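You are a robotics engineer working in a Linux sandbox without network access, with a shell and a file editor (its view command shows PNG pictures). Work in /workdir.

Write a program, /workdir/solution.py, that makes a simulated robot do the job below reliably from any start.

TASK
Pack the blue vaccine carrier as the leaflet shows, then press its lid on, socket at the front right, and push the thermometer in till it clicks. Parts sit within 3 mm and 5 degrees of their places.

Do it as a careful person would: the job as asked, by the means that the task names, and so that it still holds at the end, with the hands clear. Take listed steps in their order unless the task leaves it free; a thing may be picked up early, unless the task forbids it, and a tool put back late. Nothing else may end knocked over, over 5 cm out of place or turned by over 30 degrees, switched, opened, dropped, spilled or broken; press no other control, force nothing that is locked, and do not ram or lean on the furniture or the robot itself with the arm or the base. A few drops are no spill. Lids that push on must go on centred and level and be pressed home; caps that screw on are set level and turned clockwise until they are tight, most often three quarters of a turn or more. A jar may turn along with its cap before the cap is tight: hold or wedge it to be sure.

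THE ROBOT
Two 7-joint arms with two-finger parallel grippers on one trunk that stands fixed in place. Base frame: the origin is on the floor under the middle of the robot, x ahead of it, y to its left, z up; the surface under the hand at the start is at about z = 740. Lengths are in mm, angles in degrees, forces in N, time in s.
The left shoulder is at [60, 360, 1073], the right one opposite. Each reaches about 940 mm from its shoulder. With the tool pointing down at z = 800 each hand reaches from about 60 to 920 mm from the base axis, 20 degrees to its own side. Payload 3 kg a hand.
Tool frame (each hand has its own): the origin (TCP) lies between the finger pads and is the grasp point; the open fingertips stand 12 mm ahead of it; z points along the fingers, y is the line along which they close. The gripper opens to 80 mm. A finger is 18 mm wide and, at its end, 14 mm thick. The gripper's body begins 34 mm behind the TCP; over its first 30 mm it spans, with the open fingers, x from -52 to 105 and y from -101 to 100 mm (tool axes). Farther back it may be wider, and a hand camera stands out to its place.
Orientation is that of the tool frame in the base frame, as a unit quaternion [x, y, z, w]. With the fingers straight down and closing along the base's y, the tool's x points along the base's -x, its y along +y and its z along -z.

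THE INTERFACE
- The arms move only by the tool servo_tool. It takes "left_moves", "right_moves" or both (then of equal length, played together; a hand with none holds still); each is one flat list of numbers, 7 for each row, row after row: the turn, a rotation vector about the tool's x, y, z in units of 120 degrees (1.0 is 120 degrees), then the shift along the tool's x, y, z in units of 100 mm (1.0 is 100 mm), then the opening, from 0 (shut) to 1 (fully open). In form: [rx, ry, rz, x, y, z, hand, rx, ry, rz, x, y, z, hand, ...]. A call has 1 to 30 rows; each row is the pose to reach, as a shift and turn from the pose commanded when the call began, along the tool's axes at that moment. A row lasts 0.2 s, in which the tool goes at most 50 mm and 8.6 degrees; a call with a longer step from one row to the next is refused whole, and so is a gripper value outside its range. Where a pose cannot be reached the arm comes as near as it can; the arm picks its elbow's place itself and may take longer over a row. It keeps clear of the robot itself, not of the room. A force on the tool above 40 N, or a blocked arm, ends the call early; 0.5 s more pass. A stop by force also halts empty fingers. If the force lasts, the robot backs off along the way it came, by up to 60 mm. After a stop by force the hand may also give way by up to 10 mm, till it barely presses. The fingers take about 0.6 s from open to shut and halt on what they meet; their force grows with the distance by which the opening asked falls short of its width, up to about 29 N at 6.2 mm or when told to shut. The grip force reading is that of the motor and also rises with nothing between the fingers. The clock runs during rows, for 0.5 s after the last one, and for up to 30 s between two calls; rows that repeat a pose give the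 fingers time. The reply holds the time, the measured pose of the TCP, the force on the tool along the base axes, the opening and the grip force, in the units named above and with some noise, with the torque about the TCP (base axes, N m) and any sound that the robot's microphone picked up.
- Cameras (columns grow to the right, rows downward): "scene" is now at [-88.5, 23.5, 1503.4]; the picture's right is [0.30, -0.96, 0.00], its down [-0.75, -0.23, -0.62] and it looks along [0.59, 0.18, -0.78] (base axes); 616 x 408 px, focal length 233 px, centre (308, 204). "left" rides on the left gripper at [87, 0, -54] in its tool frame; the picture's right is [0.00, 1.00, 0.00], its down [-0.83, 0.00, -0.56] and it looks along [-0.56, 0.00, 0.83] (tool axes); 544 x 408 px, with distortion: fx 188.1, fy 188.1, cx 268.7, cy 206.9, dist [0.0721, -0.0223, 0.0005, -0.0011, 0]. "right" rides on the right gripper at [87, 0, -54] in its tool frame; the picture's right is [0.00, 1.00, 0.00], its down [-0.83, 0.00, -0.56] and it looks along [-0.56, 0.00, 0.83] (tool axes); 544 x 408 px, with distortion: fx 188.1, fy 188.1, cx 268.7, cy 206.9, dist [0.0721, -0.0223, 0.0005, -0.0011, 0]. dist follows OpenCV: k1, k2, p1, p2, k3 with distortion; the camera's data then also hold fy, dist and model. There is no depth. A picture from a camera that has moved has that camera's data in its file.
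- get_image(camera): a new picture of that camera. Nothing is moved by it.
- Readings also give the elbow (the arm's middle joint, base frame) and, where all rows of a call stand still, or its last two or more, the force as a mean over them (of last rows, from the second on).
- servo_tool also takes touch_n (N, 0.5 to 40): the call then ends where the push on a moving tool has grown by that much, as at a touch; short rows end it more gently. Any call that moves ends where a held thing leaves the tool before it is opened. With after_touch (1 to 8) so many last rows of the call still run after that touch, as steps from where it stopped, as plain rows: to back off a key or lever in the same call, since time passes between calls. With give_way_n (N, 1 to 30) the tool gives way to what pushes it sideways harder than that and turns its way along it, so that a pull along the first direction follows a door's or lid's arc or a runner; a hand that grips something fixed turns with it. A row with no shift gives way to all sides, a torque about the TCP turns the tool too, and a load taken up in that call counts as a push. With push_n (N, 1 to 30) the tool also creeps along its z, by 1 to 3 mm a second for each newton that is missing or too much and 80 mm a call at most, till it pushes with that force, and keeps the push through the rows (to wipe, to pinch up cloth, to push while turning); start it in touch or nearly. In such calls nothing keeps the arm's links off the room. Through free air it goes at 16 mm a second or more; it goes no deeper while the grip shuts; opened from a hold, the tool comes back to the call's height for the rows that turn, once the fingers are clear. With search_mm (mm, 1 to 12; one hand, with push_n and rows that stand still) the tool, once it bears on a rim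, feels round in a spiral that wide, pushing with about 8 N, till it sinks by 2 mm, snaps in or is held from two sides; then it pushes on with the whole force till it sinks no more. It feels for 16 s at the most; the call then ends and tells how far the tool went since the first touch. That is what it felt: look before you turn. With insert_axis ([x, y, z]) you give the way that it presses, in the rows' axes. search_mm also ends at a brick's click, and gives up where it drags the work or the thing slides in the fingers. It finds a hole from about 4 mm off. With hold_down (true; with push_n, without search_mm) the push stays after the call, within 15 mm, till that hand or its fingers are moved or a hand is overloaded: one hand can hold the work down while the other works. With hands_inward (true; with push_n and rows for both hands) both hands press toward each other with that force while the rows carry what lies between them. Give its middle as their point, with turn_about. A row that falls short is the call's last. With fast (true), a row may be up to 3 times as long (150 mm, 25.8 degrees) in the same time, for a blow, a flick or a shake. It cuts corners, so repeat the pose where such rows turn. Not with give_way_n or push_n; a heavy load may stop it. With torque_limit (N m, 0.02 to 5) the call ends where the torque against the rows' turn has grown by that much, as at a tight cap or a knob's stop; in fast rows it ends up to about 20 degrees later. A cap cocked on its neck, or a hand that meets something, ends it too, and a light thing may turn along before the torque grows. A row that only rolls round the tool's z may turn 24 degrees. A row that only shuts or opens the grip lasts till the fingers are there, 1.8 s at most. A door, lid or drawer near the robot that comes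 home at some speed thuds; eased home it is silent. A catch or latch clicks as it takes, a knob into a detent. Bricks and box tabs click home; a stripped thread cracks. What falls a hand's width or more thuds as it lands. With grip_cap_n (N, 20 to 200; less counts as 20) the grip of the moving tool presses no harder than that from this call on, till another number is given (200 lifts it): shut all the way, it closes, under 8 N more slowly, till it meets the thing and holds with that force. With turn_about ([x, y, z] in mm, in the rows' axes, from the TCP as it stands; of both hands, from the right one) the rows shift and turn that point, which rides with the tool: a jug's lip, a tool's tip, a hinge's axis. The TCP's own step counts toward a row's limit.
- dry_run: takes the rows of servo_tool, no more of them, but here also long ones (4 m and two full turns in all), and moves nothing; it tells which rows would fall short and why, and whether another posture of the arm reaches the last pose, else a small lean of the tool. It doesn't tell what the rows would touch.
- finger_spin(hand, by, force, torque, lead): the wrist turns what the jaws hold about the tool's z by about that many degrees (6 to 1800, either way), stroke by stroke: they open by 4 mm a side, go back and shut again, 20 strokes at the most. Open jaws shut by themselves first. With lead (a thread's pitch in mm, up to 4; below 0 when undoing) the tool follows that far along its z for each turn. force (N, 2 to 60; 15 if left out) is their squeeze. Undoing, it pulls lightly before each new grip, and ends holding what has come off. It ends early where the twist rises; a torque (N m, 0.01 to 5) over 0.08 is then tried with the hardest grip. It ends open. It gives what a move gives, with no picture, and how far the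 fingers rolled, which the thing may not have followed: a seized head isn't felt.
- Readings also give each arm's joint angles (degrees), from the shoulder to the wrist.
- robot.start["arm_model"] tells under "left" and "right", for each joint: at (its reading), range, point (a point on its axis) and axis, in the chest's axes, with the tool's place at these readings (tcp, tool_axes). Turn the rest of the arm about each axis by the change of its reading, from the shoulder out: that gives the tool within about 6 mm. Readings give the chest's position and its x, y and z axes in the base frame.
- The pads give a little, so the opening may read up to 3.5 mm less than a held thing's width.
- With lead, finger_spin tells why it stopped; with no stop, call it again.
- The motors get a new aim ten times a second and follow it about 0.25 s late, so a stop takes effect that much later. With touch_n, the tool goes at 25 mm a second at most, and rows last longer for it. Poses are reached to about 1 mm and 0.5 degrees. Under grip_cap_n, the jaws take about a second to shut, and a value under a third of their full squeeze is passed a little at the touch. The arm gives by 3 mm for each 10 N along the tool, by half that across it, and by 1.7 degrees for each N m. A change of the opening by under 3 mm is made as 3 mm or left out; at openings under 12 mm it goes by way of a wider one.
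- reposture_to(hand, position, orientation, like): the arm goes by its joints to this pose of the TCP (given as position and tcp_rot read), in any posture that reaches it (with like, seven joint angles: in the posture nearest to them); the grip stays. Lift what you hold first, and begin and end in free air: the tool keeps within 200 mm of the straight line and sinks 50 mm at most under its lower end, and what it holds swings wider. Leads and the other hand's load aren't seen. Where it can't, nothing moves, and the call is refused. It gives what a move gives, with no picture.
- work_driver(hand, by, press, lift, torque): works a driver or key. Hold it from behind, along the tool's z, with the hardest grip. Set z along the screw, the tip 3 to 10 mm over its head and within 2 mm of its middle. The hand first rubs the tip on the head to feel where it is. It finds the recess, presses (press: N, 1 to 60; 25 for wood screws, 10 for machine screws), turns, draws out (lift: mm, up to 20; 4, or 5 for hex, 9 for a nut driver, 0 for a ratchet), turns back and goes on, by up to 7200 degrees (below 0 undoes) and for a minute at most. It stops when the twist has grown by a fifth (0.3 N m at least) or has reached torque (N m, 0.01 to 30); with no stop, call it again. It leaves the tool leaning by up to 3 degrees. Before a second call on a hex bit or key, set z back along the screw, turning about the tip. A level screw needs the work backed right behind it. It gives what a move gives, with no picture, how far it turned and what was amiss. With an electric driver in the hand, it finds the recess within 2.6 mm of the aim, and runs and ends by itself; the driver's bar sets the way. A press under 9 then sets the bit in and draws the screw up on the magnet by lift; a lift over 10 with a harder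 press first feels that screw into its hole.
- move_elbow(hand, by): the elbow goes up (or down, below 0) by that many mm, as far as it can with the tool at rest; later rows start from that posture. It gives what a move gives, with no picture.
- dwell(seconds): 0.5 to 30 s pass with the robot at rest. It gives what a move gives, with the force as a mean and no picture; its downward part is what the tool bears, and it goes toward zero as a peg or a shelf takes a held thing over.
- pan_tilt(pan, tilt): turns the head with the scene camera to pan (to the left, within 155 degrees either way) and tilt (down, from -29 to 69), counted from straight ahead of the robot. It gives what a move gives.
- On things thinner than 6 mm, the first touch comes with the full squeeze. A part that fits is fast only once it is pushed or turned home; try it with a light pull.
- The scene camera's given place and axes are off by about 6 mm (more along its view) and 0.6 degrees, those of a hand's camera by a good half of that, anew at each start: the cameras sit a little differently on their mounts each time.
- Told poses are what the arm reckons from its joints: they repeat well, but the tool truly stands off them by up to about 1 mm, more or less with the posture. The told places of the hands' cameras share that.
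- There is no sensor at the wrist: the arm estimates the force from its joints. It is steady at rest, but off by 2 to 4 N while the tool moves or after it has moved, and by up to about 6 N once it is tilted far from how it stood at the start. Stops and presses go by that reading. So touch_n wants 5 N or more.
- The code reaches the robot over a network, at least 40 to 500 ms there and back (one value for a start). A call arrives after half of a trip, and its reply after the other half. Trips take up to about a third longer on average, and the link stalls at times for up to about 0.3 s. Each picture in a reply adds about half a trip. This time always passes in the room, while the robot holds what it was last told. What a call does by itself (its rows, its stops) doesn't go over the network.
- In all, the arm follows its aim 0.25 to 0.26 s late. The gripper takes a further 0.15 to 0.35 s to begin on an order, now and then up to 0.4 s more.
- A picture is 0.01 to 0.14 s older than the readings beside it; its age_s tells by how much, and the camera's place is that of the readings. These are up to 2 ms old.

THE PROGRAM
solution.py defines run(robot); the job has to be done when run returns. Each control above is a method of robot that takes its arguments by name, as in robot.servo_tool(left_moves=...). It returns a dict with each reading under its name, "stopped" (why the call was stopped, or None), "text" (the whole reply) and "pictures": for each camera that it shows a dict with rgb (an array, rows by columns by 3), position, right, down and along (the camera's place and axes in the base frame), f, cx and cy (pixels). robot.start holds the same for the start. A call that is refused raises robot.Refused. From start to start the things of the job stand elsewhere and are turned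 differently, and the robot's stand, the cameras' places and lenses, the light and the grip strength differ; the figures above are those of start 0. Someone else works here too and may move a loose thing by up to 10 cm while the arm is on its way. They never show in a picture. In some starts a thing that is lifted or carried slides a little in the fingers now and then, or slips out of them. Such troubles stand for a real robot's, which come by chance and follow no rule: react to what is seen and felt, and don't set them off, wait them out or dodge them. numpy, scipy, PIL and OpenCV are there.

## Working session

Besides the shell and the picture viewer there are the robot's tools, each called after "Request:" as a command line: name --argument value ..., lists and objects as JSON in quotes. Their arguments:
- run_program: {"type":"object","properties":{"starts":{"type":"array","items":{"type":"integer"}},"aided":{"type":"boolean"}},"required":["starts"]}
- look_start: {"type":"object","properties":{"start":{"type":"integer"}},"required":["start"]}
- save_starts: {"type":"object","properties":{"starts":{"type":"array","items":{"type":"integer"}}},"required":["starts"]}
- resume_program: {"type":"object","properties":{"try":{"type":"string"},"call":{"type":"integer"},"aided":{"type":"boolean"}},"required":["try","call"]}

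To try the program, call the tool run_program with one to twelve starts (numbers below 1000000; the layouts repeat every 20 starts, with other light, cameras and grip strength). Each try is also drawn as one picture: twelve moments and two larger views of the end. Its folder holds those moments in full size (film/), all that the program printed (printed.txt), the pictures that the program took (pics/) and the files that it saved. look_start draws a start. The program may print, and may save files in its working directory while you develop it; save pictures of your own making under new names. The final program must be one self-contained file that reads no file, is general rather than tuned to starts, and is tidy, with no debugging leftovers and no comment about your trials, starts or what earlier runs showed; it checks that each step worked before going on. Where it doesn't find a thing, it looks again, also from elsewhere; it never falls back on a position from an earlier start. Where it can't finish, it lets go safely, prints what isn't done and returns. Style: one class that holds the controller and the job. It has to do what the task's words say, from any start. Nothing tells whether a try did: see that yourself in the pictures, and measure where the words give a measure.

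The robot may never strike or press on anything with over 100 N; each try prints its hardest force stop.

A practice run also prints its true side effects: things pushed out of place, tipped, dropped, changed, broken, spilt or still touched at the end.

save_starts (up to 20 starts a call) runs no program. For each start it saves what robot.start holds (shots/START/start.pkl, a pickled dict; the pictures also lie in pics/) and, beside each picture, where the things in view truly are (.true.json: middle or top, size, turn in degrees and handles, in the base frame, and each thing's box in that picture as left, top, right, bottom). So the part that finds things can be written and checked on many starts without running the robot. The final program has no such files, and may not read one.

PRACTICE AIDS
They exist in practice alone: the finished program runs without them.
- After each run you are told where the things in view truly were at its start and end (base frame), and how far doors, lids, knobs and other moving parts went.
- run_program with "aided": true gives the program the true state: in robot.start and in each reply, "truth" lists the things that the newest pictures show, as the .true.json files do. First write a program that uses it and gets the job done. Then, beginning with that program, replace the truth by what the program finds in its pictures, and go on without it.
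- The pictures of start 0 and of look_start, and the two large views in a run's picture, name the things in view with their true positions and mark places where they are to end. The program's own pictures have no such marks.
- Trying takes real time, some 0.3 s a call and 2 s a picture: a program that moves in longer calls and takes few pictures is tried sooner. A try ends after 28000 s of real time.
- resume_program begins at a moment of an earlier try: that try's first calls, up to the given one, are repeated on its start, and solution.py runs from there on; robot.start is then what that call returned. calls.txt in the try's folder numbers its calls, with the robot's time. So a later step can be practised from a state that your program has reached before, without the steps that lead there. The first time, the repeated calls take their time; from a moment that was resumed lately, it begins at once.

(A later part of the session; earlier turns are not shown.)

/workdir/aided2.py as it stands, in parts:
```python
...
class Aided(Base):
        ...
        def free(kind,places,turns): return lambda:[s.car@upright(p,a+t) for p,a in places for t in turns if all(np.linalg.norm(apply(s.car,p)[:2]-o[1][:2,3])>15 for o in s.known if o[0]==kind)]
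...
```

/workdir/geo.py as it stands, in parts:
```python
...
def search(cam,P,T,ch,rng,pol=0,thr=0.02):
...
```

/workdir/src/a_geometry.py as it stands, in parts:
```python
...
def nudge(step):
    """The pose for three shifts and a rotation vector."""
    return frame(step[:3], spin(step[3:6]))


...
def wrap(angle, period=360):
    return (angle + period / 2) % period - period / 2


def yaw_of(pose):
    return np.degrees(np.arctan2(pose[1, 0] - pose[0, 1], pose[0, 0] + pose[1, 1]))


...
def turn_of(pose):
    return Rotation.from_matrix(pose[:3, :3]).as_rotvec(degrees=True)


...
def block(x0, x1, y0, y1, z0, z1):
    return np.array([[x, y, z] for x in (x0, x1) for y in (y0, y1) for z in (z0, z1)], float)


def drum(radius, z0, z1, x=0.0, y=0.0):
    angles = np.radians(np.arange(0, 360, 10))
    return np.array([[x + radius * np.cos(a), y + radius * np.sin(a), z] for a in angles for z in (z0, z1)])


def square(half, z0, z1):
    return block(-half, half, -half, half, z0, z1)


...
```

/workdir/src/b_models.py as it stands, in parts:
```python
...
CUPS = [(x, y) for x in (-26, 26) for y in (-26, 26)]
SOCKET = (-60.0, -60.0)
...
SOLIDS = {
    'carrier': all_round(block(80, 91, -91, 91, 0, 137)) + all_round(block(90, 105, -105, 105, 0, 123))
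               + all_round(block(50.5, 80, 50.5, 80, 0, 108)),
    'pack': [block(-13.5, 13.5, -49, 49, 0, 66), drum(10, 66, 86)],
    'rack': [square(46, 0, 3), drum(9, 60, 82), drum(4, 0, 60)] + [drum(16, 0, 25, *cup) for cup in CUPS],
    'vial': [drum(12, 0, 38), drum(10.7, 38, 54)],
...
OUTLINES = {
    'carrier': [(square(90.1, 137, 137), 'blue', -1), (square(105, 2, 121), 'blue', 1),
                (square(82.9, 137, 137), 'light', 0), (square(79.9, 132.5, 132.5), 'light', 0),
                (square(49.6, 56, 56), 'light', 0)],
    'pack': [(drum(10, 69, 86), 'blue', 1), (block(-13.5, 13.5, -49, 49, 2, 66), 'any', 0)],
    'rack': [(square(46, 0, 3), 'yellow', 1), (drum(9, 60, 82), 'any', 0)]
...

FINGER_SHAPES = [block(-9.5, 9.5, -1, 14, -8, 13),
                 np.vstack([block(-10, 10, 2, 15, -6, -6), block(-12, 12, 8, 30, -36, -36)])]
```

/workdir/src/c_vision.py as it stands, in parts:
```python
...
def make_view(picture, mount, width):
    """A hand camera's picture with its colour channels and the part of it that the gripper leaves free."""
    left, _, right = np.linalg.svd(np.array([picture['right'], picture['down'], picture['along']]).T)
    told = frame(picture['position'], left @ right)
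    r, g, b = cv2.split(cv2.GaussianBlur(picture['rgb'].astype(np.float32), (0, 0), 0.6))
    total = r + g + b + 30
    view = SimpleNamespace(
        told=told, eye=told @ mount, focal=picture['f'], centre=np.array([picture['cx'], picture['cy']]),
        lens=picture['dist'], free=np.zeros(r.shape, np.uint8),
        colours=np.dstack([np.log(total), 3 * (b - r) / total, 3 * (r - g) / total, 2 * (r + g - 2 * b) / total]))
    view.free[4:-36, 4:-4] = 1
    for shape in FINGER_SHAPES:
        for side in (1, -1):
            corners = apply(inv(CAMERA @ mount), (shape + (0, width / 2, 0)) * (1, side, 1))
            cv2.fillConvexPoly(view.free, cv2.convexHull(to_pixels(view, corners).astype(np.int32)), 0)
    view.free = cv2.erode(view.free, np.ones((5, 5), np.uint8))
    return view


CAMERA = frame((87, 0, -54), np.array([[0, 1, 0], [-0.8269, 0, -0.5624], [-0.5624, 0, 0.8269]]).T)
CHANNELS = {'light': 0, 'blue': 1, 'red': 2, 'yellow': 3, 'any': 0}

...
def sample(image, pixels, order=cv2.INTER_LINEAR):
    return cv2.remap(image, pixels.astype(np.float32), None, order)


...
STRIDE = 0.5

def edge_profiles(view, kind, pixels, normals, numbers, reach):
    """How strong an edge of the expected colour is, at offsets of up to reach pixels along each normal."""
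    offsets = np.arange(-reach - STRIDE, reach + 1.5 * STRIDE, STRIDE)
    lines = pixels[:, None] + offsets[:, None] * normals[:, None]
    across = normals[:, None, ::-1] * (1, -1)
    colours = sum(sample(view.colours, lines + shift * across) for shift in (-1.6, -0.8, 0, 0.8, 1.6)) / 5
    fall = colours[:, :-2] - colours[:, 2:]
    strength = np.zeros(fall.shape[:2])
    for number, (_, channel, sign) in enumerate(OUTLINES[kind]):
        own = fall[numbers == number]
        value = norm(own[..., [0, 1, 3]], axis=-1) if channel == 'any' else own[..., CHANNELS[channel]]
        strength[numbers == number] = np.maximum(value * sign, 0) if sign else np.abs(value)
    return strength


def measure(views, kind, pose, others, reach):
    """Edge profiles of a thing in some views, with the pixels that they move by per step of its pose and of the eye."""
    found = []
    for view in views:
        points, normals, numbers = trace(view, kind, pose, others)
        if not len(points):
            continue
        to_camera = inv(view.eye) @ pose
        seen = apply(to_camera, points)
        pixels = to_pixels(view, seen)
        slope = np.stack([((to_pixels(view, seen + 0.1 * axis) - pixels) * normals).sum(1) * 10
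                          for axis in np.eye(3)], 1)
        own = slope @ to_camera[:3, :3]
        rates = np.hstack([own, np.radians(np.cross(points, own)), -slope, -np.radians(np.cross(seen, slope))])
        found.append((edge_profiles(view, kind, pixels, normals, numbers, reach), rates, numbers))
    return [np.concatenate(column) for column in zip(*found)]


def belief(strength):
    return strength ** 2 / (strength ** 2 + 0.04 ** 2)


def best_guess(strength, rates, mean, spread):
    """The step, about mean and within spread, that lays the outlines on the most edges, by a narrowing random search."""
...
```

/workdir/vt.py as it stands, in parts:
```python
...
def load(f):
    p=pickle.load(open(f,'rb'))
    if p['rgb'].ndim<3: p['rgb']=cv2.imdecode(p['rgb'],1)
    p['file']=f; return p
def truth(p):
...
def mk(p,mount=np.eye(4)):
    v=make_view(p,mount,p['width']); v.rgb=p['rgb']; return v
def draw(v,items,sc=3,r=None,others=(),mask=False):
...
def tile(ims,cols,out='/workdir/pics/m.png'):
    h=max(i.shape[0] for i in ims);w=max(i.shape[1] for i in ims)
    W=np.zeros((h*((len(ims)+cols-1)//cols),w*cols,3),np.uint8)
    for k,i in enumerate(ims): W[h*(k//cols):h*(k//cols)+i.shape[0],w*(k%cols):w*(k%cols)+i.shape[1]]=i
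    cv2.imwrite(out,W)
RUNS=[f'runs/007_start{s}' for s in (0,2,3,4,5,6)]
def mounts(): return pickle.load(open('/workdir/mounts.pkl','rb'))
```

View /workdir/pics/m.png

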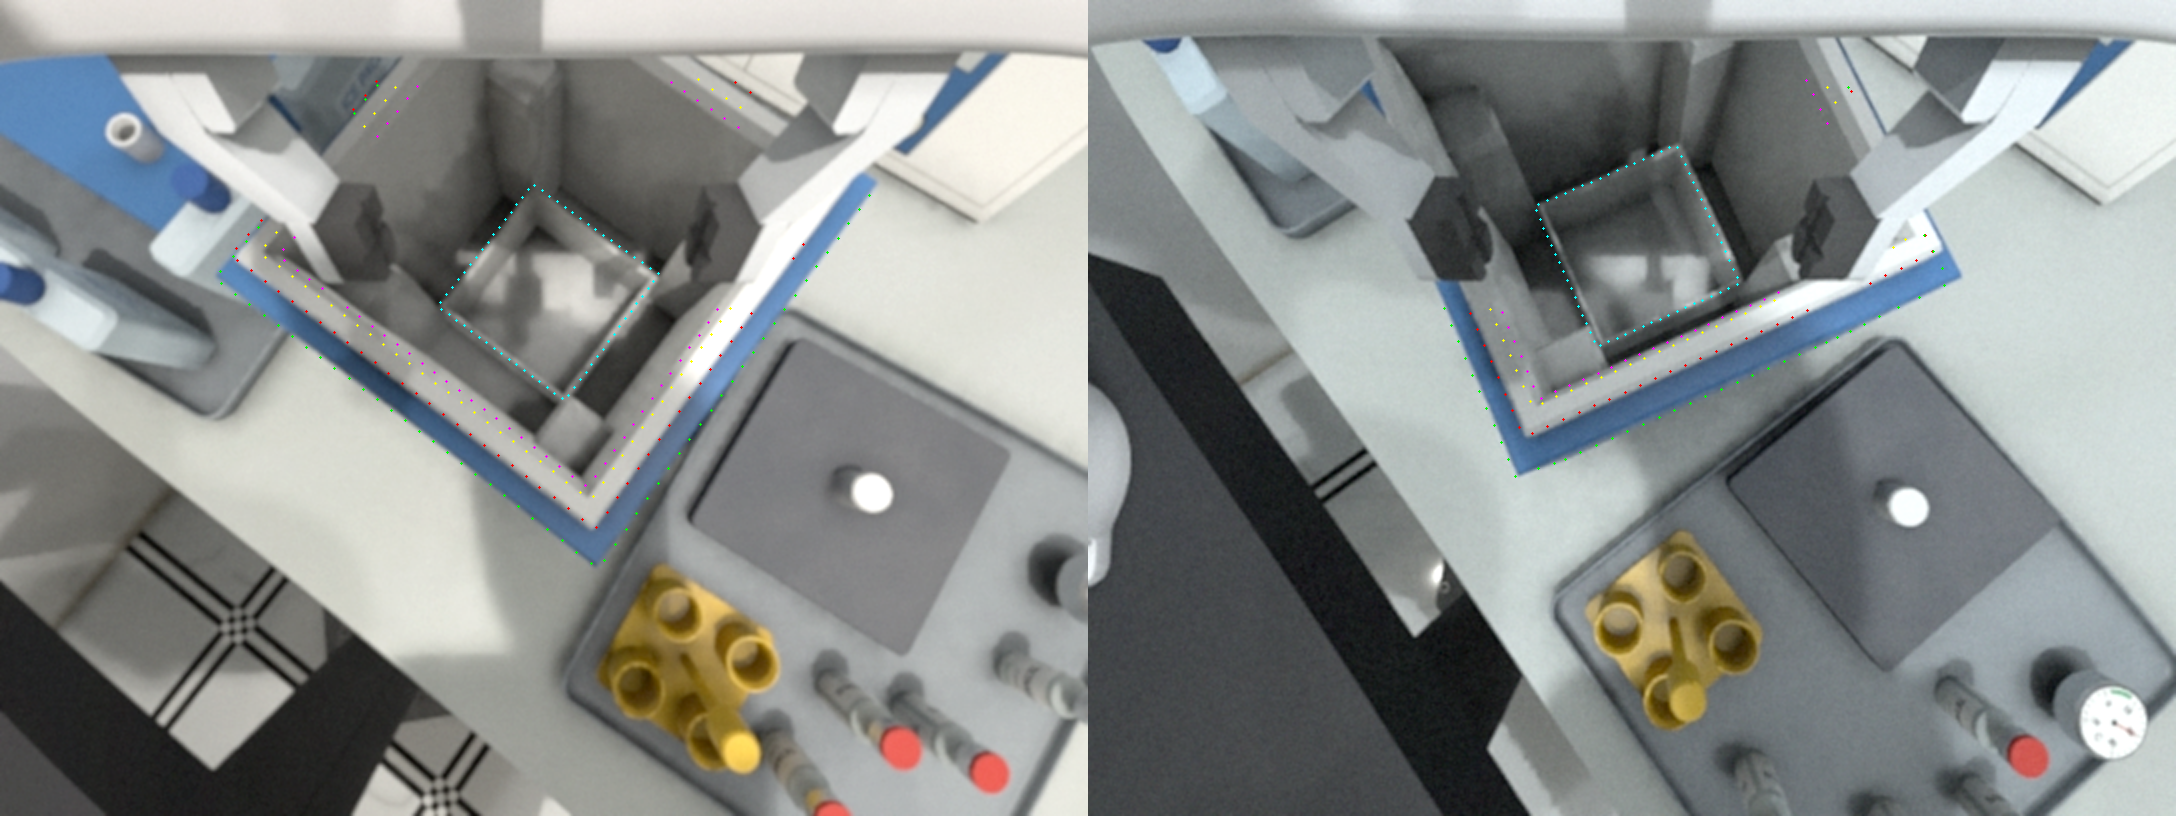

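```bash
cd /workdir; python3 - <<'E'
s=open('src/c_vision.py').read()
a=s.index("    r, g, b = cv2.split"); b=s.index("    view.free[4:-36")
s=s[:a]+'''    light = (picture['rgb'].astype(np.float32) / 255) ** GAMMA
    view = SimpleNamespace(
        told=told, eye=told @ mount, focal=picture['f'], centre=np.array([picture['cx'], picture['cy']]),
        lens=picture['dist'], free=np.zeros(light.shape[:2], np.uint8),
        colours=cv2.GaussianBlur(light, (0, 0), 0.6) + (DARK / 255) ** GAMMA)
'''+s[b:]
s=s.replace("CHANNELS = {'light': 0, 'blue': 1, 'red': 2, 'yellow': 3, 'any': 0}",
"""GAMMA, DARK = 2.2, 25
CHANNELS = {'light': (1 / 3, 1 / 3, 1 / 3), 'blue': (-1, 0, 1), 'red': (1, -1, 0), 'yellow': (0.5, 0.5, -1)}""")
a=s.index("def edge_profiles"); b=s.index("def measure")
s=s[:a]+'''def edge_profiles(view, kind, pixels, normals, numbers, reach):
    """Along each normal, to reach pixels either way: belief in an edge of the expected colour, and its steepness."""
    offsets = np.arange(-reach - 2 * STRIDE, reach + 2.5 * STRIDE, STRIDE)
    lines = pixels[:, None] + offsets[:, None] * normals[:, None]
    across = normals[:, None, ::-1] * (1, -1)
    colours = sum(sample(view.colours, lines + shift * across) for shift in (-1.6, -0.8, 0, 0.8, 1.6))
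    level = gaussian_filter1d(colours, 10, axis=1, mode='nearest')
    fall = (colours[:, :-4] - colours[:, 4:]) / level[:, 2:-2] / GAMMA
    steep = norm(fall, axis=-1)
    strength = 0.7 * steep
    for number, (_, channel, sign) in enumerate(OUTLINES[kind]):
        if sign:
            strength[numbers == number] = np.maximum(fall[numbers == number] @ CHANNELS[channel] * sign, 0)
    belief = strength ** 2 / (strength ** 2 + FAINT ** 2)
    return belief, steep * belief


FAINT = 0.06


'''+s[b:]
s=s.replace("found.append((edge_profiles(view, kind, pixels, normals, numbers, reach), rates, numbers))","found.append((*edge_profiles(view, kind, pixels, normals, numbers, reach), rates, numbers))")
s=s.replace("    return [np.concatenate(column) for column in zip(*found)]","    return SimpleNamespace(**dict(zip(('belief', 'steep', 'rates', 'numbers'), map(np.concatenate, zip(*found)))))\\\n        if found else None")
a=s.index("def belief")
s=s[:a]+'''def best_guess(edges, spread):
    """The step within spread that lays the outlines on the most edges, by a narrowing random search."""
    random = np.random.default_rng(0)
    rates = edges.rates[:, :6]
    peaks = edges.belief * (edges.steep >= maximum_filter1d(edges.steep, 5))
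    middle, rows = (peaks.shape[1] - 1) / 2, np.arange(len(peaks))
    pool, scale = np.zeros((1, 6)), spread
    for blur in (4.0, 2.5, 1.5):
        table = gaussian_filter1d(maximum_filter1d(peaks, int(blur) // 2 * 2 + 1), blur / 2)
        table[:, [0, -1]] = 0
        steps = np.vstack([pool, pool[random.integers(len(pool), size=900)] + random.normal(size=(900, 6)) * scale])
        columns = np.clip(steps @ rates.T / STRIDE + middle + 0.5, 0, 2 * middle).astype(int)
        score = table[rows, columns].mean(1) - 0.004 * ((steps / (spread + 1e-9)) ** 2).sum(1)
        pool = steps[np.argsort(-score)[:12]]
        scale = np.minimum(scale, 0.25 * blur / (np.abs(rates).mean(0) + 1e-9))
    return pool[0]


def nearest_edges(edges):
    """Offset of the steepest edge in each profile, and the belief in it."""
    rows, width = np.arange(len(edges.steep)), edges.steep.shape[1]
    top = edges.steep.argmax(1)
    inner = np.clip(top, 1, width - 2)
    before, peak, after = (edges.steep[rows, inner + k] for k in (-1, 0, 1))
    fine = np.clip(0.5 * (before - after) / np.minimum(before - 2 * peak + after, -1e-9), -1, 1)
    return (inner + fine - (width - 1) / 2) * STRIDE, edges.belief[rows, inner] * (top == inner)


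def best_step(edges, mean, spread):
    """The step, about mean and within spread, that lays the outlines on their edges, by robust least squares."""
    offsets, trust = nearest_edges(edges)
    rates = edges.rates[:, :len(mean)]
    scaled, wanted, weights = rates * spread, offsets - rates @ mean, trust
    for _ in range(6):
        step = np.linalg.solve(scaled.T * weights @ scaled + 0.5 * np.eye(len(mean)), scaled.T * weights @ wanted)
        weights = trust / (1 + ((wanted - scaled @ step) / 0.5) ** 2)
    return mean + step * spread


def fit(views, kind, guess, spread, others=(), reaches=(14, 6, 2.5, 2)):
    """Lay a thing's outlines on the edges, with its pose free by spread (along and about its own axes).

    Gives the pose and, for each outline, the share of its visible points that have an edge.
    """
    spread, step = np.array(spread, float), np.zeros(6)
    for reach in reaches:
        edges = measure(views, kind, guess @ nudge(step), others, reach)
        if edges is None:
            return guess, np.zeros(len(OUTLINES[kind]))
        if reach > 3:
            step = step + best_guess(edges, np.minimum(spread, 0.4 * reach / (np.abs(edges.rates[:, :6]).mean(0) + 1e-9)))
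        else:
            step = step + best_step(edges, -step, spread)
    offsets, trust = nearest_edges(edges)
    hits = trust * (np.abs(offsets) < 1.0)
    return guess @ nudge(step), np.array([hits[edges.numbers == n].sum() / ((edges.numbers == n).sum() + 2)
                                          for n in range(len(OUTLINES[kind]))])


def calibrate(views, carrier):
    """How a camera truly sits on its mount, and the carrier's pose, from several views of the carrier."""
    spread, step = np.array([30, 30, 0, 0, 0, 10, 2.5, 2.5, 2.5, 0.35, 0.35, 0.35]), np.zeros(12)
    for reach in (7, 5, 3, 2, 2, 2):
        edges = measure(views, 'carrier', carrier @ nudge(step), (), reach)
        if reach > 2:
            edges.belief[edges.numbers > 1] = 0
        step = step + best_step(edges, -step, spread)
        for view in views:
            view.eye = view.told @ nudge(step[6:])
    return nudge(step[6:]), carrier @ nudge(step)


'''
open('src/c_vision.py','w').write(s)
E
cat > t7.py <<'E'
from vt import *
import vt
raw=[]
for d in RUNS:
    ps=[load(f) for f in sorted(glob.glob(d+'/p*_calib.pkl'))]
    for h in('left','right'):
        q=[p for p in ps if p['hand']==h]; raw.append((d,h,[t[1] for t in truth(q[0]) if t[0]=='carrier'][0],q))
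def shape(x):
    OUTLINES['carrier']=[(square(x['lip'],x['lip0'],x['lip1']),'blue',-1),(square(x['out'],x['out0'],x['out1']),'blue',1),(square(x['c'],x['lip1'],x['lip1']),'light',0),(square(x['d'],x['dz'],x['dz']),'light',0),(square(x['f'],x['fz'],x['fz']),'light',0)]
def score(x,verbose=False,fs=1):
    shape(x); tot=[]
    for d,h,T,vs in sets:
        for v in vs: v.eye=v.told; v.focal=188.1*fs
        m,C=calibrate(vs,T); e=measure(vs,'carrier',C,(),2); n=e.numbers; o,t=nearest_edges(e); w=t*np.exp(-o**2/.72); tot.append(w.mean())
        if verbose: print(d[-6:],h[0],m[:3,3],turn_of(m),(C-T)[:2,3],round(yaw_of(C)-yaw_of(T),2),np.array([w[n==i].mean() for i in range(5)]),np.array([np.median(o[(n==i)&(t>.5)]) for i in range(5)]))
    return np.array(tot)
x=dict(lip=90.1,lip0=123,lip1=137,out=105,out0=2,out1=121,c=82.9,d=79.9,dz=132.5,f=49.6,fz=56)
if __name__=='__main__':
  for g in(1,1.6,2.2):
    vt.GAMMA=g; sets=[(d,h,T,[mk(p) for p in q]) for d,h,T,q in raw]
    print(g,score(x,g!=1.6))
E
python3 t7.py
```

```text
start0 l [ 0.3  -2.45  3.52] [-0.28  0.6   0.18] [-0.12 -0.15] 0.4 [0.39 0.6  0.72 0.68 0.67] [ 0.38  0.14 -0.17 -0.18  0.01]
start0 r [ 0.94 -1.84  4.96] [-0.21 -0.04 -0.3 ] [ 0.   -0.49] 0.41 [0.44 0.62 0.76 0.75 0.71] [ 0.24  0.16 -0.1  -0.16 -0.14]
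start2 l [1.65 3.88 3.08] [-0.44  0.03 -0.06] [0.21 0.68] -0.28 [0.49 0.64 0.75 0.74 0.74] [ 0.25  0.16 -0.14 -0.15 -0.02]
start2 r [ 0.79 -2.34 -3.44] [-0.13  0.15 -0.02] [0.06 0.69] -0.43 [0.28 0.65 0.71 0.71 0.67] [ 0.37  0.06 -0.01 -0.08 -0.07]
start3 l [ 0.13 -2.03  9.02] [-0.03  0.46  0.05] [-0.98 -0.17] -0.05 [0.46 0.61 0.76 0.74 0.77] [ 0.4   0.15 -0.13 -0.14  0.02]
start3 r [4.95 2.41 6.54] [-0.35  0.45 -0.02] [-0.45  0.29] 0.11 [0.26 0.63 0.48 0.7  0.58] [ 0.72 -0.1  -0.15 -0.1  -0.13]
start4 l [0.92 1.29 2.76] [-0.07  0.15 -0.05] [ 0.62 -0.68] 0.19 [0.5  0.66 0.62 0.68 0.68] [ 0.24  0.2  -0.27 -0.2   0.14]
start4 r [ 2.66 -1.26  2.74] [-0.22 -0.12  0.13] [0.26 0.09] -0.04 [0.35 0.55 0.62 0.63 0.7 ] [ 0.53  0.09 -0.13 -0.19  0.23]
start5 l [ 3.23  1.62 -0.77] [-0.31  0.06 -0.09] [-0.12 -1.02] 0.33 [0.46 0.59 0.68 0.71 0.71] [ 0.34  0.14 -0.18 -0.18 -0.03]
start5 r [-2.08 -1.52 -1.45] [-0.4   0.26 -0.32] [ 0.35 -0.5 ] 0.08 [0.18 0.61 0.64 0.53 0.63] [ 0.68  0.   -0.09 -0.23  0.16]
start6 l [ 1.81  2.7  -1.03] [ 0.03  0.1  -0.05] [ 0.34 -0.47] 0.15 [0.48 0.62 0.77 0.71 0.73] [ 0.25  0.16 -0.15 -0.16 -0.12]
start6 r [2.21 1.08 3.  ] [-0.41 -0.13  0.07] [-0.46 -0.04] 0.13 [0.44 0.66 0.73 0.7  0.71] [ 0.23  0.16 -0.11 -0.15 -0.03]
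1 [0.61 0.65 0.67 0.6  0.66 0.52 0.62 0.57 0.63 0.51 0.66 0.65]
1.6 [0.63 0.66 0.68 0.61 0.67 0.54 0.64 0.59 0.64 0.54 0.66 0.65]
start0 l [ 0.25 -2.44  3.52] [-0.29  0.61  0.17] [-0.1  -0.15] 0.41 [0.41 0.6  0.76 0.71 0.69] [ 0.27  0.17 -0.14 -0.14 -0.12]
start0 r [ 0.95 -1.84  4.9 ] [-0.22 -0.03 -0.28] [-0.01 -0.46] 0.4 [0.41 0.61 0.8  0.76 0.71] [ 0.22  0.15 -0.08 -0.12 -0.12]
start2 l [1.66 3.83 3.05] [-0.46  0.03 -0.06] [0.22 0.69] -0.28 [0.49 0.61 0.79 0.76 0.76] [ 0.13  0.2  -0.11 -0.12 -0.07]
start2 r [ 0.88 -2.19 -3.44] [-0.1   0.13  0.01] [0.04 0.72] -0.45 [0.3  0.65 0.77 0.72 0.66] [ 0.34  0.01 -0.   -0.02 -0.16]
start3 l [ 0.23 -2.09  9.02] [-0.05  0.44  0.08] [-0.95 -0.18] -0.08 [0.47 0.59 0.78 0.76 0.78] [ 0.17  0.18 -0.12 -0.11 -0.05]
start3 r [4.91 2.4  6.6 ] [-0.35  0.46 -0.01] [-0.47  0.17] 0.09 [0.33 0.61 0.56 0.68 0.59] [ 0.43 -0.13 -0.16  0.01 -0.25]
start4 l [0.87 1.28 2.73] [-0.09  0.17 -0.1 ] [ 0.64 -0.7 ] 0.23 [0.52 0.6  0.68 0.71 0.74] [ 0.    0.36 -0.16 -0.1  -0.01]
start4 r [ 2.81 -1.12  2.69] [-0.21 -0.17  0.05] [0.26 0.09] 0.03 [0.39 0.53 0.68 0.68 0.75] [ 0.31  0.13 -0.1  -0.08  0.1 ]
start5 l [ 3.17  1.59 -0.77] [-0.32  0.08 -0.15] [-0.11 -0.99] 0.41 [0.47 0.57 0.72 0.73 0.72] [ 0.24  0.16 -0.14 -0.15 -0.17]
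start5 r [-2.05 -1.37 -1.32] [-0.39  0.25 -0.29] [ 0.33 -0.53] 0.06 [0.25 0.61 0.69 0.53 0.67] [ 0.76  0.05 -0.1  -0.15  0.01]
start6 l [ 1.84  2.68 -1.07] [ 0.01  0.09 -0.05] [ 0.35 -0.46] 0.14 [0.48 0.57 0.8  0.73 0.73] [ 0.22  0.19 -0.13 -0.13 -0.16]
start6 r [2.19 1.12 2.94] [-0.41 -0.12  0.  ] [-0.45 -0.03] 0.2 [0.43 0.62 0.79 0.72 0.72] [ 0.11  0.2  -0.06 -0.1  -0.11]
2.2 [0.63 0.65 0.68 0.61 0.67 0.54 0.64 0.6  0.64 0.54 0.66 0.65]
```

```bash
cd /workdir; cat > tune.py <<'E'
from vt import *
import vt
def tune(kind,shape,x,cases,refit,rounds=4,delta=0.6,fixed=()):
    # cases: list of dict(views,pose,others); refit(case) updates pose
    def score(x):
        shape(x); s=0;n=0
        for c in cases:
            e=measure(c['views'],kind,c['pose'],c.get('others',()),2)
            if e is None: continue
            o,t=nearest_edges(e); s+=(t*np.exp(-o**2/1.0)).mean(); n+=1
        return s/n
    for r in range(rounds):
        shape(x)
        for c in cases: refit(c)
        s0=score(x)
        for k in x:
            if k in fixed: continue
            d=delta*(2 if 'z' in k else 1)*(2 if r==0 else 1)
            a,b=score({**x,k:x[k]-d}),score({**x,k:x[k]+d}); cv=a+b-2*s0
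            m=np.clip(0.5*(a-b)/cv,-1.5,1.5) if cv<-1e-5 else (np.sign(b-a) if abs(b-a)>3e-4 else 0)
            s1=score({**x,k:x[k]+m*d})
            if s1>s0: x[k]=round(float(x[k]+m*d),2); s0=s1
        print(r,round(s0,3),x,flush=True)
    shape(x); W=[];N=[];O=[]
    for c in cases:
        refit(c); e=measure(c['views'],kind,c['pose'],c.get('others',()),2)
        if e is None: continue
        o,t=nearest_edges(e); W.append(t*np.exp(-o**2/1.0)); N.append(e.numbers); O.append(np.where(t>.5,o,np.nan))
    W,N,O=map(np.concatenate,(W,N,O)); print('support',np.array([W[N==i].mean() for i in np.unique(N)]),'offset',np.array([np.nanmedian(O[N==i]) for i in np.unique(N)]))
    return x
E
cat > t11.py <<'E'
from tune import *
from t7 import raw
cases=[dict(views=[mk(p) for p in q],pose=T,T=T,key=(d,h)) for d,h,T,q in raw]
def shape(x):
    OUTLINES['carrier']=[(square(x['lip'],x['lipz0'],x['lipz1']),'blue',-1),(np.vstack([square(x['out'],x['outz0'],x['outz1']),square(x['out2'],x['outz2'],x['outz2'])]),'blue',1),(square(x['c'],x['lipz1'],x['lipz1']),'light',0),(square(x['d'],x['dz'],x['dz']),'light',0),(square(x['f'],x['fz'],x['fz']),'light',0)]
def refit(c):
    for v in c['views']: v.eye=v.told
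    c['m'],c['pose']=calibrate(c['views'],c['T'])
x=dict(lip=90.1,lipz0=123,lipz1=137,out=105,outz0=2,outz1=121,out2=104,outz2=123,c=82.9,d=79.9,dz=132.5,f=49.6,fz=56)
tune('carrier',shape,x,cases,refit,delta=0.35,fixed=('lipz1',))
for c in cases: print(c['key'],c['m'][:3,3],turn_of(c['m']),(c['pose']-c['T'])[:2,3],round(yaw_of(c['pose'])-yaw_of(c['T']),2))
pickle.dump({c['key']:c['m'] for c in cases},open('mounts.pkl','wb'))
E
time python3 t11.py
```

```text
0 0.675 {'lip': 90.45, 'lipz0': 120.9, 'lipz1': 137, 'out': 105, 'outz0': 4.1, 'outz1': 121, 'out2': 104.01, 'outz2': 123, 'c': 82.83, 'd': 79.8, 'dz': 132.41, 'f': 49.56, 'fz': 55.36}
1 0.683 {'lip': 90.45, 'lipz0': 120.54, 'lipz1': 137, 'out': 104.94, 'outz0': 4.1, 'outz1': 121.7, 'out2': 104.36, 'outz2': 123, 'c': 82.78, 'd': 79.79, 'dz': 132.41, 'f': 49.68, 'fz': 54.96}
2 0.685 {'lip': 90.5, 'lipz0': 120.54, 'lipz1': 137, 'out': 104.83, 'outz0': 4.1, 'outz1': 121.7, 'out2': 104.36, 'outz2': 123, 'c': 82.8, 'd': 79.79, 'dz': 132.45, 'f': 49.77, 'fz': 54.68}
3 0.686 {'lip': 90.5, 'lipz0': 120.68, 'lipz1': 137, 'out': 104.83, 'outz0': 3.42, 'outz1': 121.7, 'out2': 104.36, 'outz2': 123, 'c': 82.8, 'd': 79.79, 'dz': 132.47, 'f': 49.85, 'fz': 54.56}
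support [0.5  0.7  0.76 0.74 0.76] offset [-0.05  0.02 -0.01  0.01 -0.03]
('runs/007_start0', 'left') [ 0.41 -1.69  3.36] [-0.1   0.58  0.33] [-0.01 -0.13] 0.26
('runs/007_start0', 'right') [ 1.01 -1.    4.77] [-0.01 -0.06 -0.25] [ 0.04 -0.47] 0.36
('runs/007_start2', 'left') [1.76 4.5  2.92] [-0.3  -0.    0.17] [0.29 0.7 ] -0.52
('runs/007_start2', 'right') [ 0.92 -1.23 -3.49] [0.13 0.11 0.03] [0.08 0.67] -0.48
('runs/007_start3', 'left') [ 0.17 -1.77  8.97] [0.03 0.47 0.04] [-0.89 -0.17] -0.03
('runs/007_start3', 'right') [5.07 2.78 6.54] [-0.24  0.44  0.05] [-0.5   0.07] 0.07
('runs/007_start4', 'left') [0.63 1.48 2.52] [-0.04  0.22 -0.17] [ 0.6  -0.72] 0.3
('runs/007_start4', 'right') [ 2.44 -0.11  2.64] [ 0.04 -0.08  0.06] [0.3  0.11] 0.06
('runs/007_start5', 'left') [ 3.13  1.99 -0.94] [-0.23  0.09 -0.08] [-0.05 -0.97] 0.35
('runs/007_start5', 'right') [-1.98 -0.41 -1.38] [-0.15  0.23 -0.29] [ 0.37 -0.56] 0.07
('runs/007_start6', 'left') [ 2.05  3.28 -1.22] [0.16 0.04 0.18] [ 0.43 -0.45] -0.1
('runs/007_start6', 'right') [2.26 1.95 2.79] [-0.2  -0.14 -0.03] [-0.39 -0.03] 0.22
real	0m28.466s
user	0m28.441s
sys	0m0.188s
```

```bash
cd /workdir; python3 - <<'E'
s=open('src/b_models.py').read()
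a=s.index("    'carrier': [(square(90.1"); b=s.index("    'pack': [(drum(10, 69")
s=s[:a]+'''    'carrier': [(square(90.5, 120.7, 137), 'blue', -1), (square(104.8, 3.5, 122.3), 'blue', 1),
                (square(82.8, 137, 137), 'any', 0), (square(79.8, 132.5, 132.5), 'any', 0),
                (square(49.85, 54.6, 54.6), 'any', 0)],
'''+s[b:]
s=s.replace("block(90, 105, -105, 105, 0, 123)","block(90, 105, -105, 105, 0, 121)")
open('src/b_models.py','w').write(s)
E
cat >> vt.py <<'E'
def target(p,kind):
    ts=truth(p); c=[t for t in ts if t[0]==kind]
    if not c: return None,None
    t=min(c,key=lambda t:norm(t[1][:2,3]-p['tcp'][:2,3])); return t,[(o[0],o[1]) for o in ts if o is not t]
def pics(tag,runs=None):
    M=mounts()
    for d in runs or RUNS:
        for f in sorted(glob.glob(f'{d}/p*_{tag}.pkl')):
            p=load(f); yield p,mk(p,M[d,p['hand']])
E
cat > t12.py <<'E'
from vt import *
ims=[]
for kind,tag,i,r in [('pack','pre',1,90),('pack','at',1,120),('pack','over',6,120),('rack','pre',1,70),('rack','over',1,120),('vial','pre',2,40),('vial','over',2,60),('dial','pre',1,50),('dial','over',1,70),('foam','pre',1,150),('lid','pre',1,200),('lid','over',1,200)]:
    for n,(p,v) in enumerate(pics(kind+'_'+tag)):
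        if n==i: break
    t,o=target(p,kind); T,q=fit([v],kind,t[1],(1,1,.3,0,0,1),o,reaches=(2.5,2))
    print(kind,tag,(T-t[1])[:3,3],q); ims.append(draw(v,[(kind,T)],sc=240/r,r=r,others=o))
tile(ims,4)
E
python3 t12.py
```

```text
pack pre [-0.04 -0.19 -0.18] [0.82 0.59]
pack at [-0.19 -1.15 -0.17] [0.47 0.48]
pack over [-0.29 -0.71 -0.31] [0.31 0.51]
rack pre [-0.57 -0.65 -0.47] [0.43 0.39 0.72 0.7  0.27 0.26]
rack over [ 0.58  0.57 -0.21] [0.58 0.44 0.45 0.46 0.51 0.38]
vial pre [ 0.19 -0.18 -0.09] [0.66 0.74]
vial over [ 0.3  -0.45  0.15] [0.28 0.51]
dial pre [-0.09  0.05 -0.01] [0.67 0.71]
dial over [-0.16  0.24  0.15] [0.21 0.64]
foam pre [ 0.66  0.95 -0.35] [0.88 0.6 ]
lid pre [-0.32 -0.17 -0.28] [0.93 0.7  0.59 0.  ]
lid over [-0.46 -0.21 -0.13] [0.04 0.17 0.57 0.29]
```

View /workdir/pics/m.png

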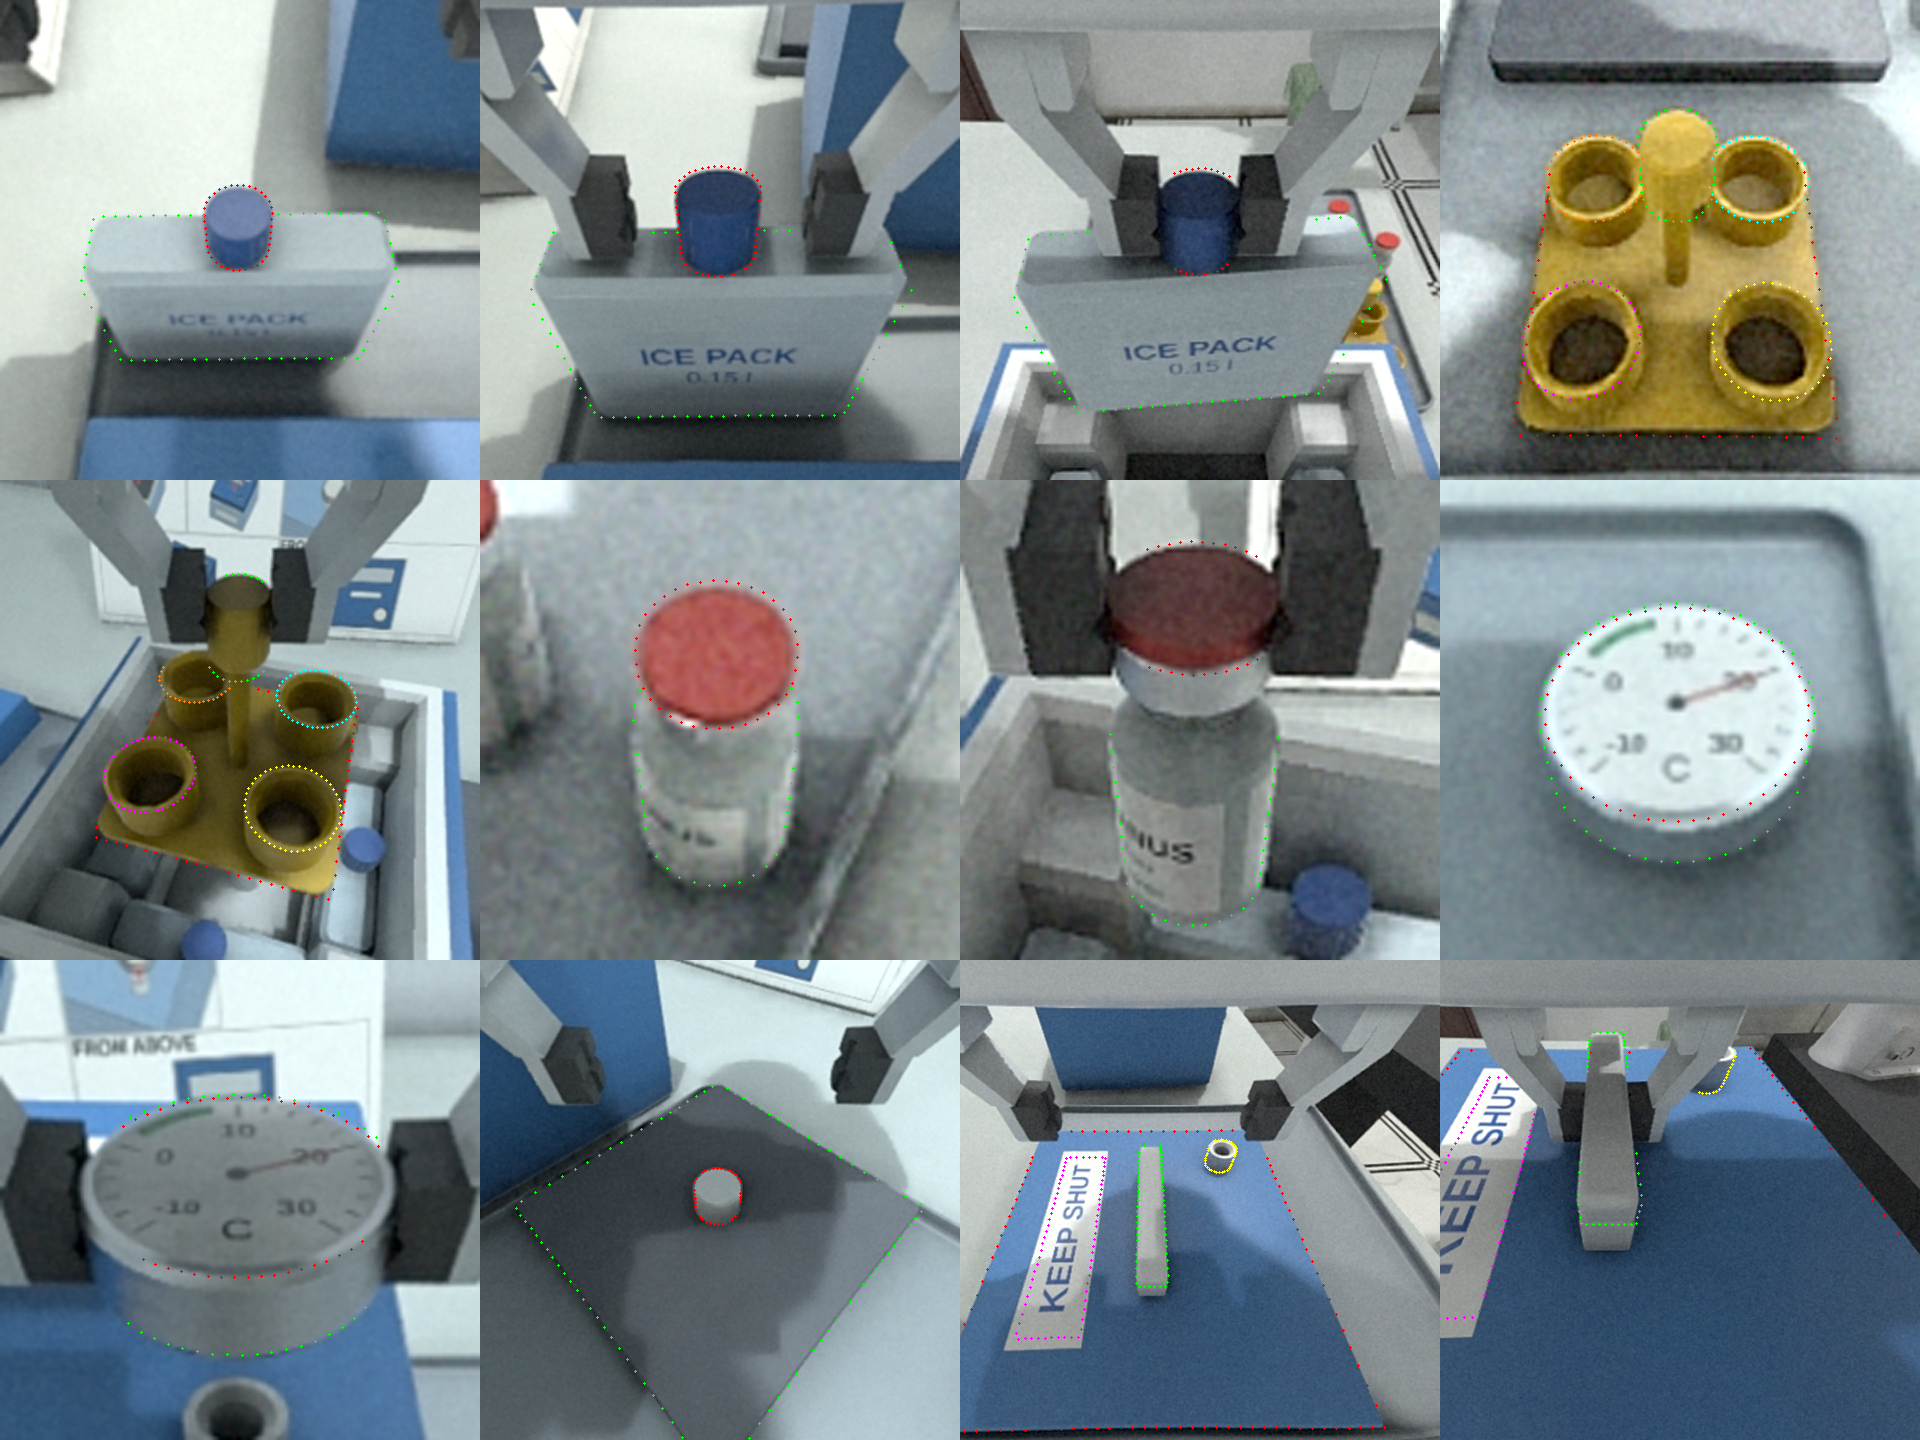

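```bash
cd /workdir; cat >> src/a_geometry.py <<'E'
def bevelled(hx, hy, z0, z1, bevel):
    return np.vstack([block(-x, x, -y, y, z0 + z, z1 - z)
                      for x, y, z in ((hx, hy - bevel, bevel), (hx - bevel, hy, bevel), (hx - bevel, hy - bevel, 0))])


def turned(*rings):
    """A round body from (radius, height) pairs."""
    return np.vstack([drum(radius, z, z)[::2] for radius, z in rings])


E
cat > t13.py <<'E'
from tune import *
kind=sys.argv[1]; M=mounts(); cases=[]
for d in RUNS:
    ps=[load(f) for f in sorted(glob.glob(d+'/p*.pkl')) if f[:-4].endswith(('_pre','_at','calib','survey','_done'))]
    ps=[p for p in ps if 'tcp' in p]
    for i,p in enumerate(ps):
        if p['tag']!=kind+'_at': continue
        t,o=target(p,kind)
        if t[2]['tilt']>3 or norm(t[1][:2,3]-p['tcp'][:2,3])>60: continue
        same=lambda q:any(x[0]==kind and norm(x[1][:3,3]-t[1][:3,3])<1.5 for x in truth(q))
        vs=[mk(q,M[d,q['hand']]) for q in ps[i-1:i+1] if same(q)]
        ex=[q for q in ps[:i-1] if q['hand']==p['hand'] and same(q) and norm(np.array(q['position'])-t[1][:3,3])<330]
        vs+=[mk(q,M[d,q['hand']]) for q in ex[-1:]]
        cases.append(dict(views=vs,pose=t[1],T=t[1],others=[x for x in o if norm(x[1][:2,3]-t[1][:2,3])<250]))
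    del ps
cases=cases[::2] if len(cases)>12 else cases
def refit(c): c['pose'],c['q']=fit(c['views'],kind,c['pose'],(2,2,1 if kind=='dial' else 0,0,0,0 if kind in('vial','dial') else 2),c['others'],reaches=(2.5,2))
S={'pack':(dict(r=9.8,r2=9,z0=69,z1=84.5,z2=85.5,hx=13.5,hy=49,bz0=0,bz1=68,b=3),lambda x:[(turned((x['r'],x['z0']),(x['r'],x['z1']),(x['r2'],x['z2'])),'blue',1),(bevelled(x['hx'],x['hy'],x['bz0'],x['bz1'],x['b']),'any',0)]),
 'rack':(dict(h=45.6,hz0=1,hz1=3,r=8.8,z0=63,z1=82,c=16,cz=25,o=26,ci=14,ciz=22),lambda x:[(square(x['h'],x['hz0'],x['hz1']),'yellow',1),(drum(x['r'],x['z0'],x['z1']),'any',0)]+[(drum(x['c'],x['cz'],x['cz'],a*x['o'],b*x['o']),'any',0) for a in(-1,1) for b in(-1,1)]),
 'vial':(dict(r=10.3,z0=51,z1=53,b=12,bz0=2,bz1=34,b0=11),lambda x:[(drum(x['r'],x['z0'],x['z1']),'red',1),(turned((x['b0'],0),(x['b'],x['bz0']),(x['b'],x['bz1'])),'any',0)]),
 'foam':(dict(r=12,z0=14,z1=32,h=78.5,hz0=0,hz1=14,b=1),lambda x:[(drum(x['r'],x['z0'],x['z1']),'light',1),(bevelled(x['h'],x['h'],x['hz0'],x['hz1'],x['b']),'any',0)]),
 'lid':(dict(h=105,z0=12,z1=32,w=8,l=49,bz0=52,bz1=64,lw=7,ll=46,r=10.85,sz0=33,sz1=49.8,sx=-60,sy=-60,x0=37,x1=81,y=75),lambda x:[(square(x['h'],x['z0'],x['z1']),'blue',1),(np.vstack([bevelled(x['w'],x['l'],x['bz0'],x['bz1'],1.5),block(-x['lw'],x['lw'],-x['ll'],x['ll'],32,32)]),'blue',-1),(drum(x['r'],x['sz0'],x['sz1'],x['sx'],x['sy']),'blue',-1),(block(x['x0'],x['x1'],-x['y'],x['y'],32.2,32.2),'blue',-1)]),
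 'dial':(dict(f=22.5,fz=28,r=23,z0=17,z1=27.5,r2=22,r0=22),lambda x:[(drum(x['f'],x['fz'],x['fz']),'light',1),(turned((x['r0'],x['z0']-1),(x['r'],x['z0']),(x['r'],x['z1']),(x['r2'],29)),'any',0)])}
x,f=S[kind]
def shape(x): OUTLINES[kind]=f(x)
print(kind,len(cases),[len(c['views']) for c in cases]); tune(kind,shape,x,cases,refit,delta=0.4,rounds=5)
E=np.array([np.r_[(c['pose']-c['T'])[:3,3],wrap(yaw_of(c['pose'])-yaw_of(c['T']))] for c in cases]); print('err mean',E.mean(0),'sd',E.std(0))
E
(for k in pack vial lid; do python3 t13.py $k | sed -n '1p;6,9p'; done > o1.txt &  for k in rack foam dial; do python3 t13.py $k| sed -n '1p;6,9p'; done > o2.txt; wait); cat o1.txt o2.txt
```

```text
pack 12 [3, 3, 2, 3, 2, 3, 2, 3, 2, 3, 3, 3]
4 0.611 {'r': 10.17, 'r2': 9.62, 'z0': 69.59, 'z1': 84.21, 'z2': 85.5, 'hx': 13.33, 'hy': 48.73, 'bz0': -0.11, 'bz1': 69.62, 'b': 3.39}
support [0.48 0.73] offset [ 0.05 -0.  ]
err mean [ 0.15 -0.35  0.    0.23] sd [0.43 0.58 0.   0.25]
vial 12 [3, 3, 3, 3, 3, 3, 3, 3, 3, 3, 3, 3]
4 0.654 {'r': 10.58, 'z0': 51.05, 'z1': 53.13, 'b': 12.26, 'bz0': 3.28, 'bz1': 32.61, 'b0': 10.43}
support [0.73 0.56] offset [0.01 0.02]
err mean [0.44 0.1  0.   0.  ] sd [0.55 0.34 0.   0.  ]
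lid 6 [3, 3, 3, 3, 3, 3]
4 0.604 {'h': 105.03, 'z0': 9.2, 'z1': 32.09, 'w': 7.88, 'l': 49.42, 'bz0': 50.26, 'bz1': 63.37, 'lw': 5.77, 'll': 45.02, 'r': 10.74, 'sz0': 34.69, 'sz1': 49.93, 'sx': -60.17, 'sy': -60.1, 'x0': 38.53, 'x1': 80.01, 'y': 74.99}
support [0.56 0.68 0.57 0.6 ] offset [ 0.03 -0.02 -0.03  0.08]
err mean [ 0.1  -0.59  0.    0.2 ] sd [0.53 0.34 0.   0.15]
rack 7 [1, 3, 3, 2, 3, 3, 3]
4 0.563 {'h': 45.55, 'hz0': 2.83, 'hz1': 4.76, 'r': 9.29, 'z0': 63.33, 'z1': 79.44, 'c': 16.32, 'cz': 24.01, 'o': 25.98, 'ci': 14.0, 'ciz': 22}
support [0.68 0.67 0.54 0.61 0.37 0.4 ] offset [ 0.09  0.03 -0.29 -0.17 -0.46 -0.33]
err mean [ 0.27 -0.18  0.    0.07] sd [0.26 0.25 0.   0.38]
foam 8 [3, 3, 3, 3, 3, 3, 3, 3]
4 0.537 {'r': 11.88, 'z0': 14.54, 'z1': 31.5, 'h': 78.47, 'hz0': -0.17, 'hz1': 14.04, 'b': 0.99}
support [0.67 0.46] offset [-0.03  0.02]
err mean [0.18 0.1  0.   0.02] sd [0.44 0.53 0.   0.33]
dial 5 [3, 3, 2, 3, 3]
4 0.594 {'f': 23.14, 'fz': 27.86, 'r': 23.01, 'z0': 16.74, 'z1': 25.63, 'r2': 22.34, 'r0': 22.35}
support [0.52 0.66] offset [0.01 0.04]
err mean [ 0.1   0.12 -0.09  0.  ] sd [0.39 0.34 0.19 0.  ]
```

```bash
cd /workdir; python3 - <<'E'
s=open('src/b_models.py').read()
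a=s.index("    'pack': [(drum(10, 69"); b=s.index("}\n\nFINGER_SHAPES")
s=s[:a]+'''    'pack': [(turned((10.1, 69.6), (10.1, 84.3), (9.6, 85.5)), 'blue', 1),
             (bevelled(13.4, 48.8, 0, 69.6, 3.4), 'any', 0)],
    'rack': [(square(45.55, 2.8, 4.8), 'yellow', 1), (drum(9.2, 63.3, 79.6), 'any', 0)]
            + [(drum(16.2, 24, 24, *cup), 'any', 0) for cup in CUPS],
    'vial': [(drum(10.6, 51, 53.1), 'red', 1), (turned((10.4, 0), (12.2, 3.3), (12.2, 33)), 'any', 0)],
    'foam': [(drum(11.9, 14.5, 31.5), 'light', 1), (bevelled(78.5, 78.5, 0, 14, 1), 'any', 0)],
    'lid': [(square(105, 9, 32), 'blue', 1), (block(38.5, 80, -75, 75, 32.2, 32.2), 'blue', -1),
            (np.vstack([bevelled(7.9, 49.4, 50.3, 63.4, 1.5), block(-5.8, 5.8, -45, 45, 32, 32)]), 'blue', -1),
            (drum(10.75, 34.5, 49.9, *SOCKET), 'blue', -1)],
    'dial': [(drum(23, 28, 28), 'light', 1), (turned((22.4, 15.7), (23, 16.7), (23, 26), (22.4, 28.8)), 'any', 0)],
'''+s[b:]
s=s.replace("'rack': [square(46, 0, 3), drum(9, 60, 82), drum(4, 0, 60)] + [drum(16, 0, 25, *cup) for cup in CUPS]","'rack': [square(46, 0, 4), drum(9, 62, 81), drum(4, 0, 62)] + [drum(16, 0, 24, *cup) for cup in CUPS]")
open('src/b_models.py','w').write(s)
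E
cat > t14.py <<'E'
from vt import *
import collections
R=collections.defaultdict(list); A=collections.defaultdict(list)
for s in range(20):
    ts=[]
    import json
    for f in glob.glob(f'shots/{s}/pics/*.true.json'):
        j=json.load(open(f)); ts+=j if isinstance(j,list) else j.get('things',[])
    ts=truth({'truth':[t for t in ts if 'centre' in t]}); C=[t[1] for t in ts if t[0]=='carrier'][0]
    for k,T,t in ts: R[k].append(np.r_[(inv(C)@T)[:2,3],wrap(yaw_of(T)-yaw_of(C),90 if k!='lid' else 360)]); A[k].append(T[:2,3])
for k in R: r=np.array(R[k]); a=np.array(A[k]); print(k,'rel',r.min(0).round(),r.max(0).round(),'abs',a.min(0),a.max(0))
E
python3 t14.py
```

```text
carrier rel [-0. -0.  0.] [0. 0. 0.] abs [448.  48.] [691. 271.]
pack rel [-299.  157.  -24.] [138. 429.  28.] abs [267. 238.] [721. 668.]
rack rel [-191. -289.  -10.] [ -15. -182.   29.] abs [ 313. -162.] [550.  50.]
vial rel [-235. -457.  -45.] [ 106. -250.   42.] abs [ 266. -353.] [745. -62.]
foam rel [ -33. -279.   -9.] [ 127. -211.   24.] abs [ 470. -197.] [703.  23.]
lid rel [-128.  316.  -15.] [ 84. 376.  17.] abs [442. 388.] [663. 604.]
dial rel [ -18. -434.  -32.] [ 211. -352.   26.] abs [ 493. -354.] [ 693. -117.]
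```

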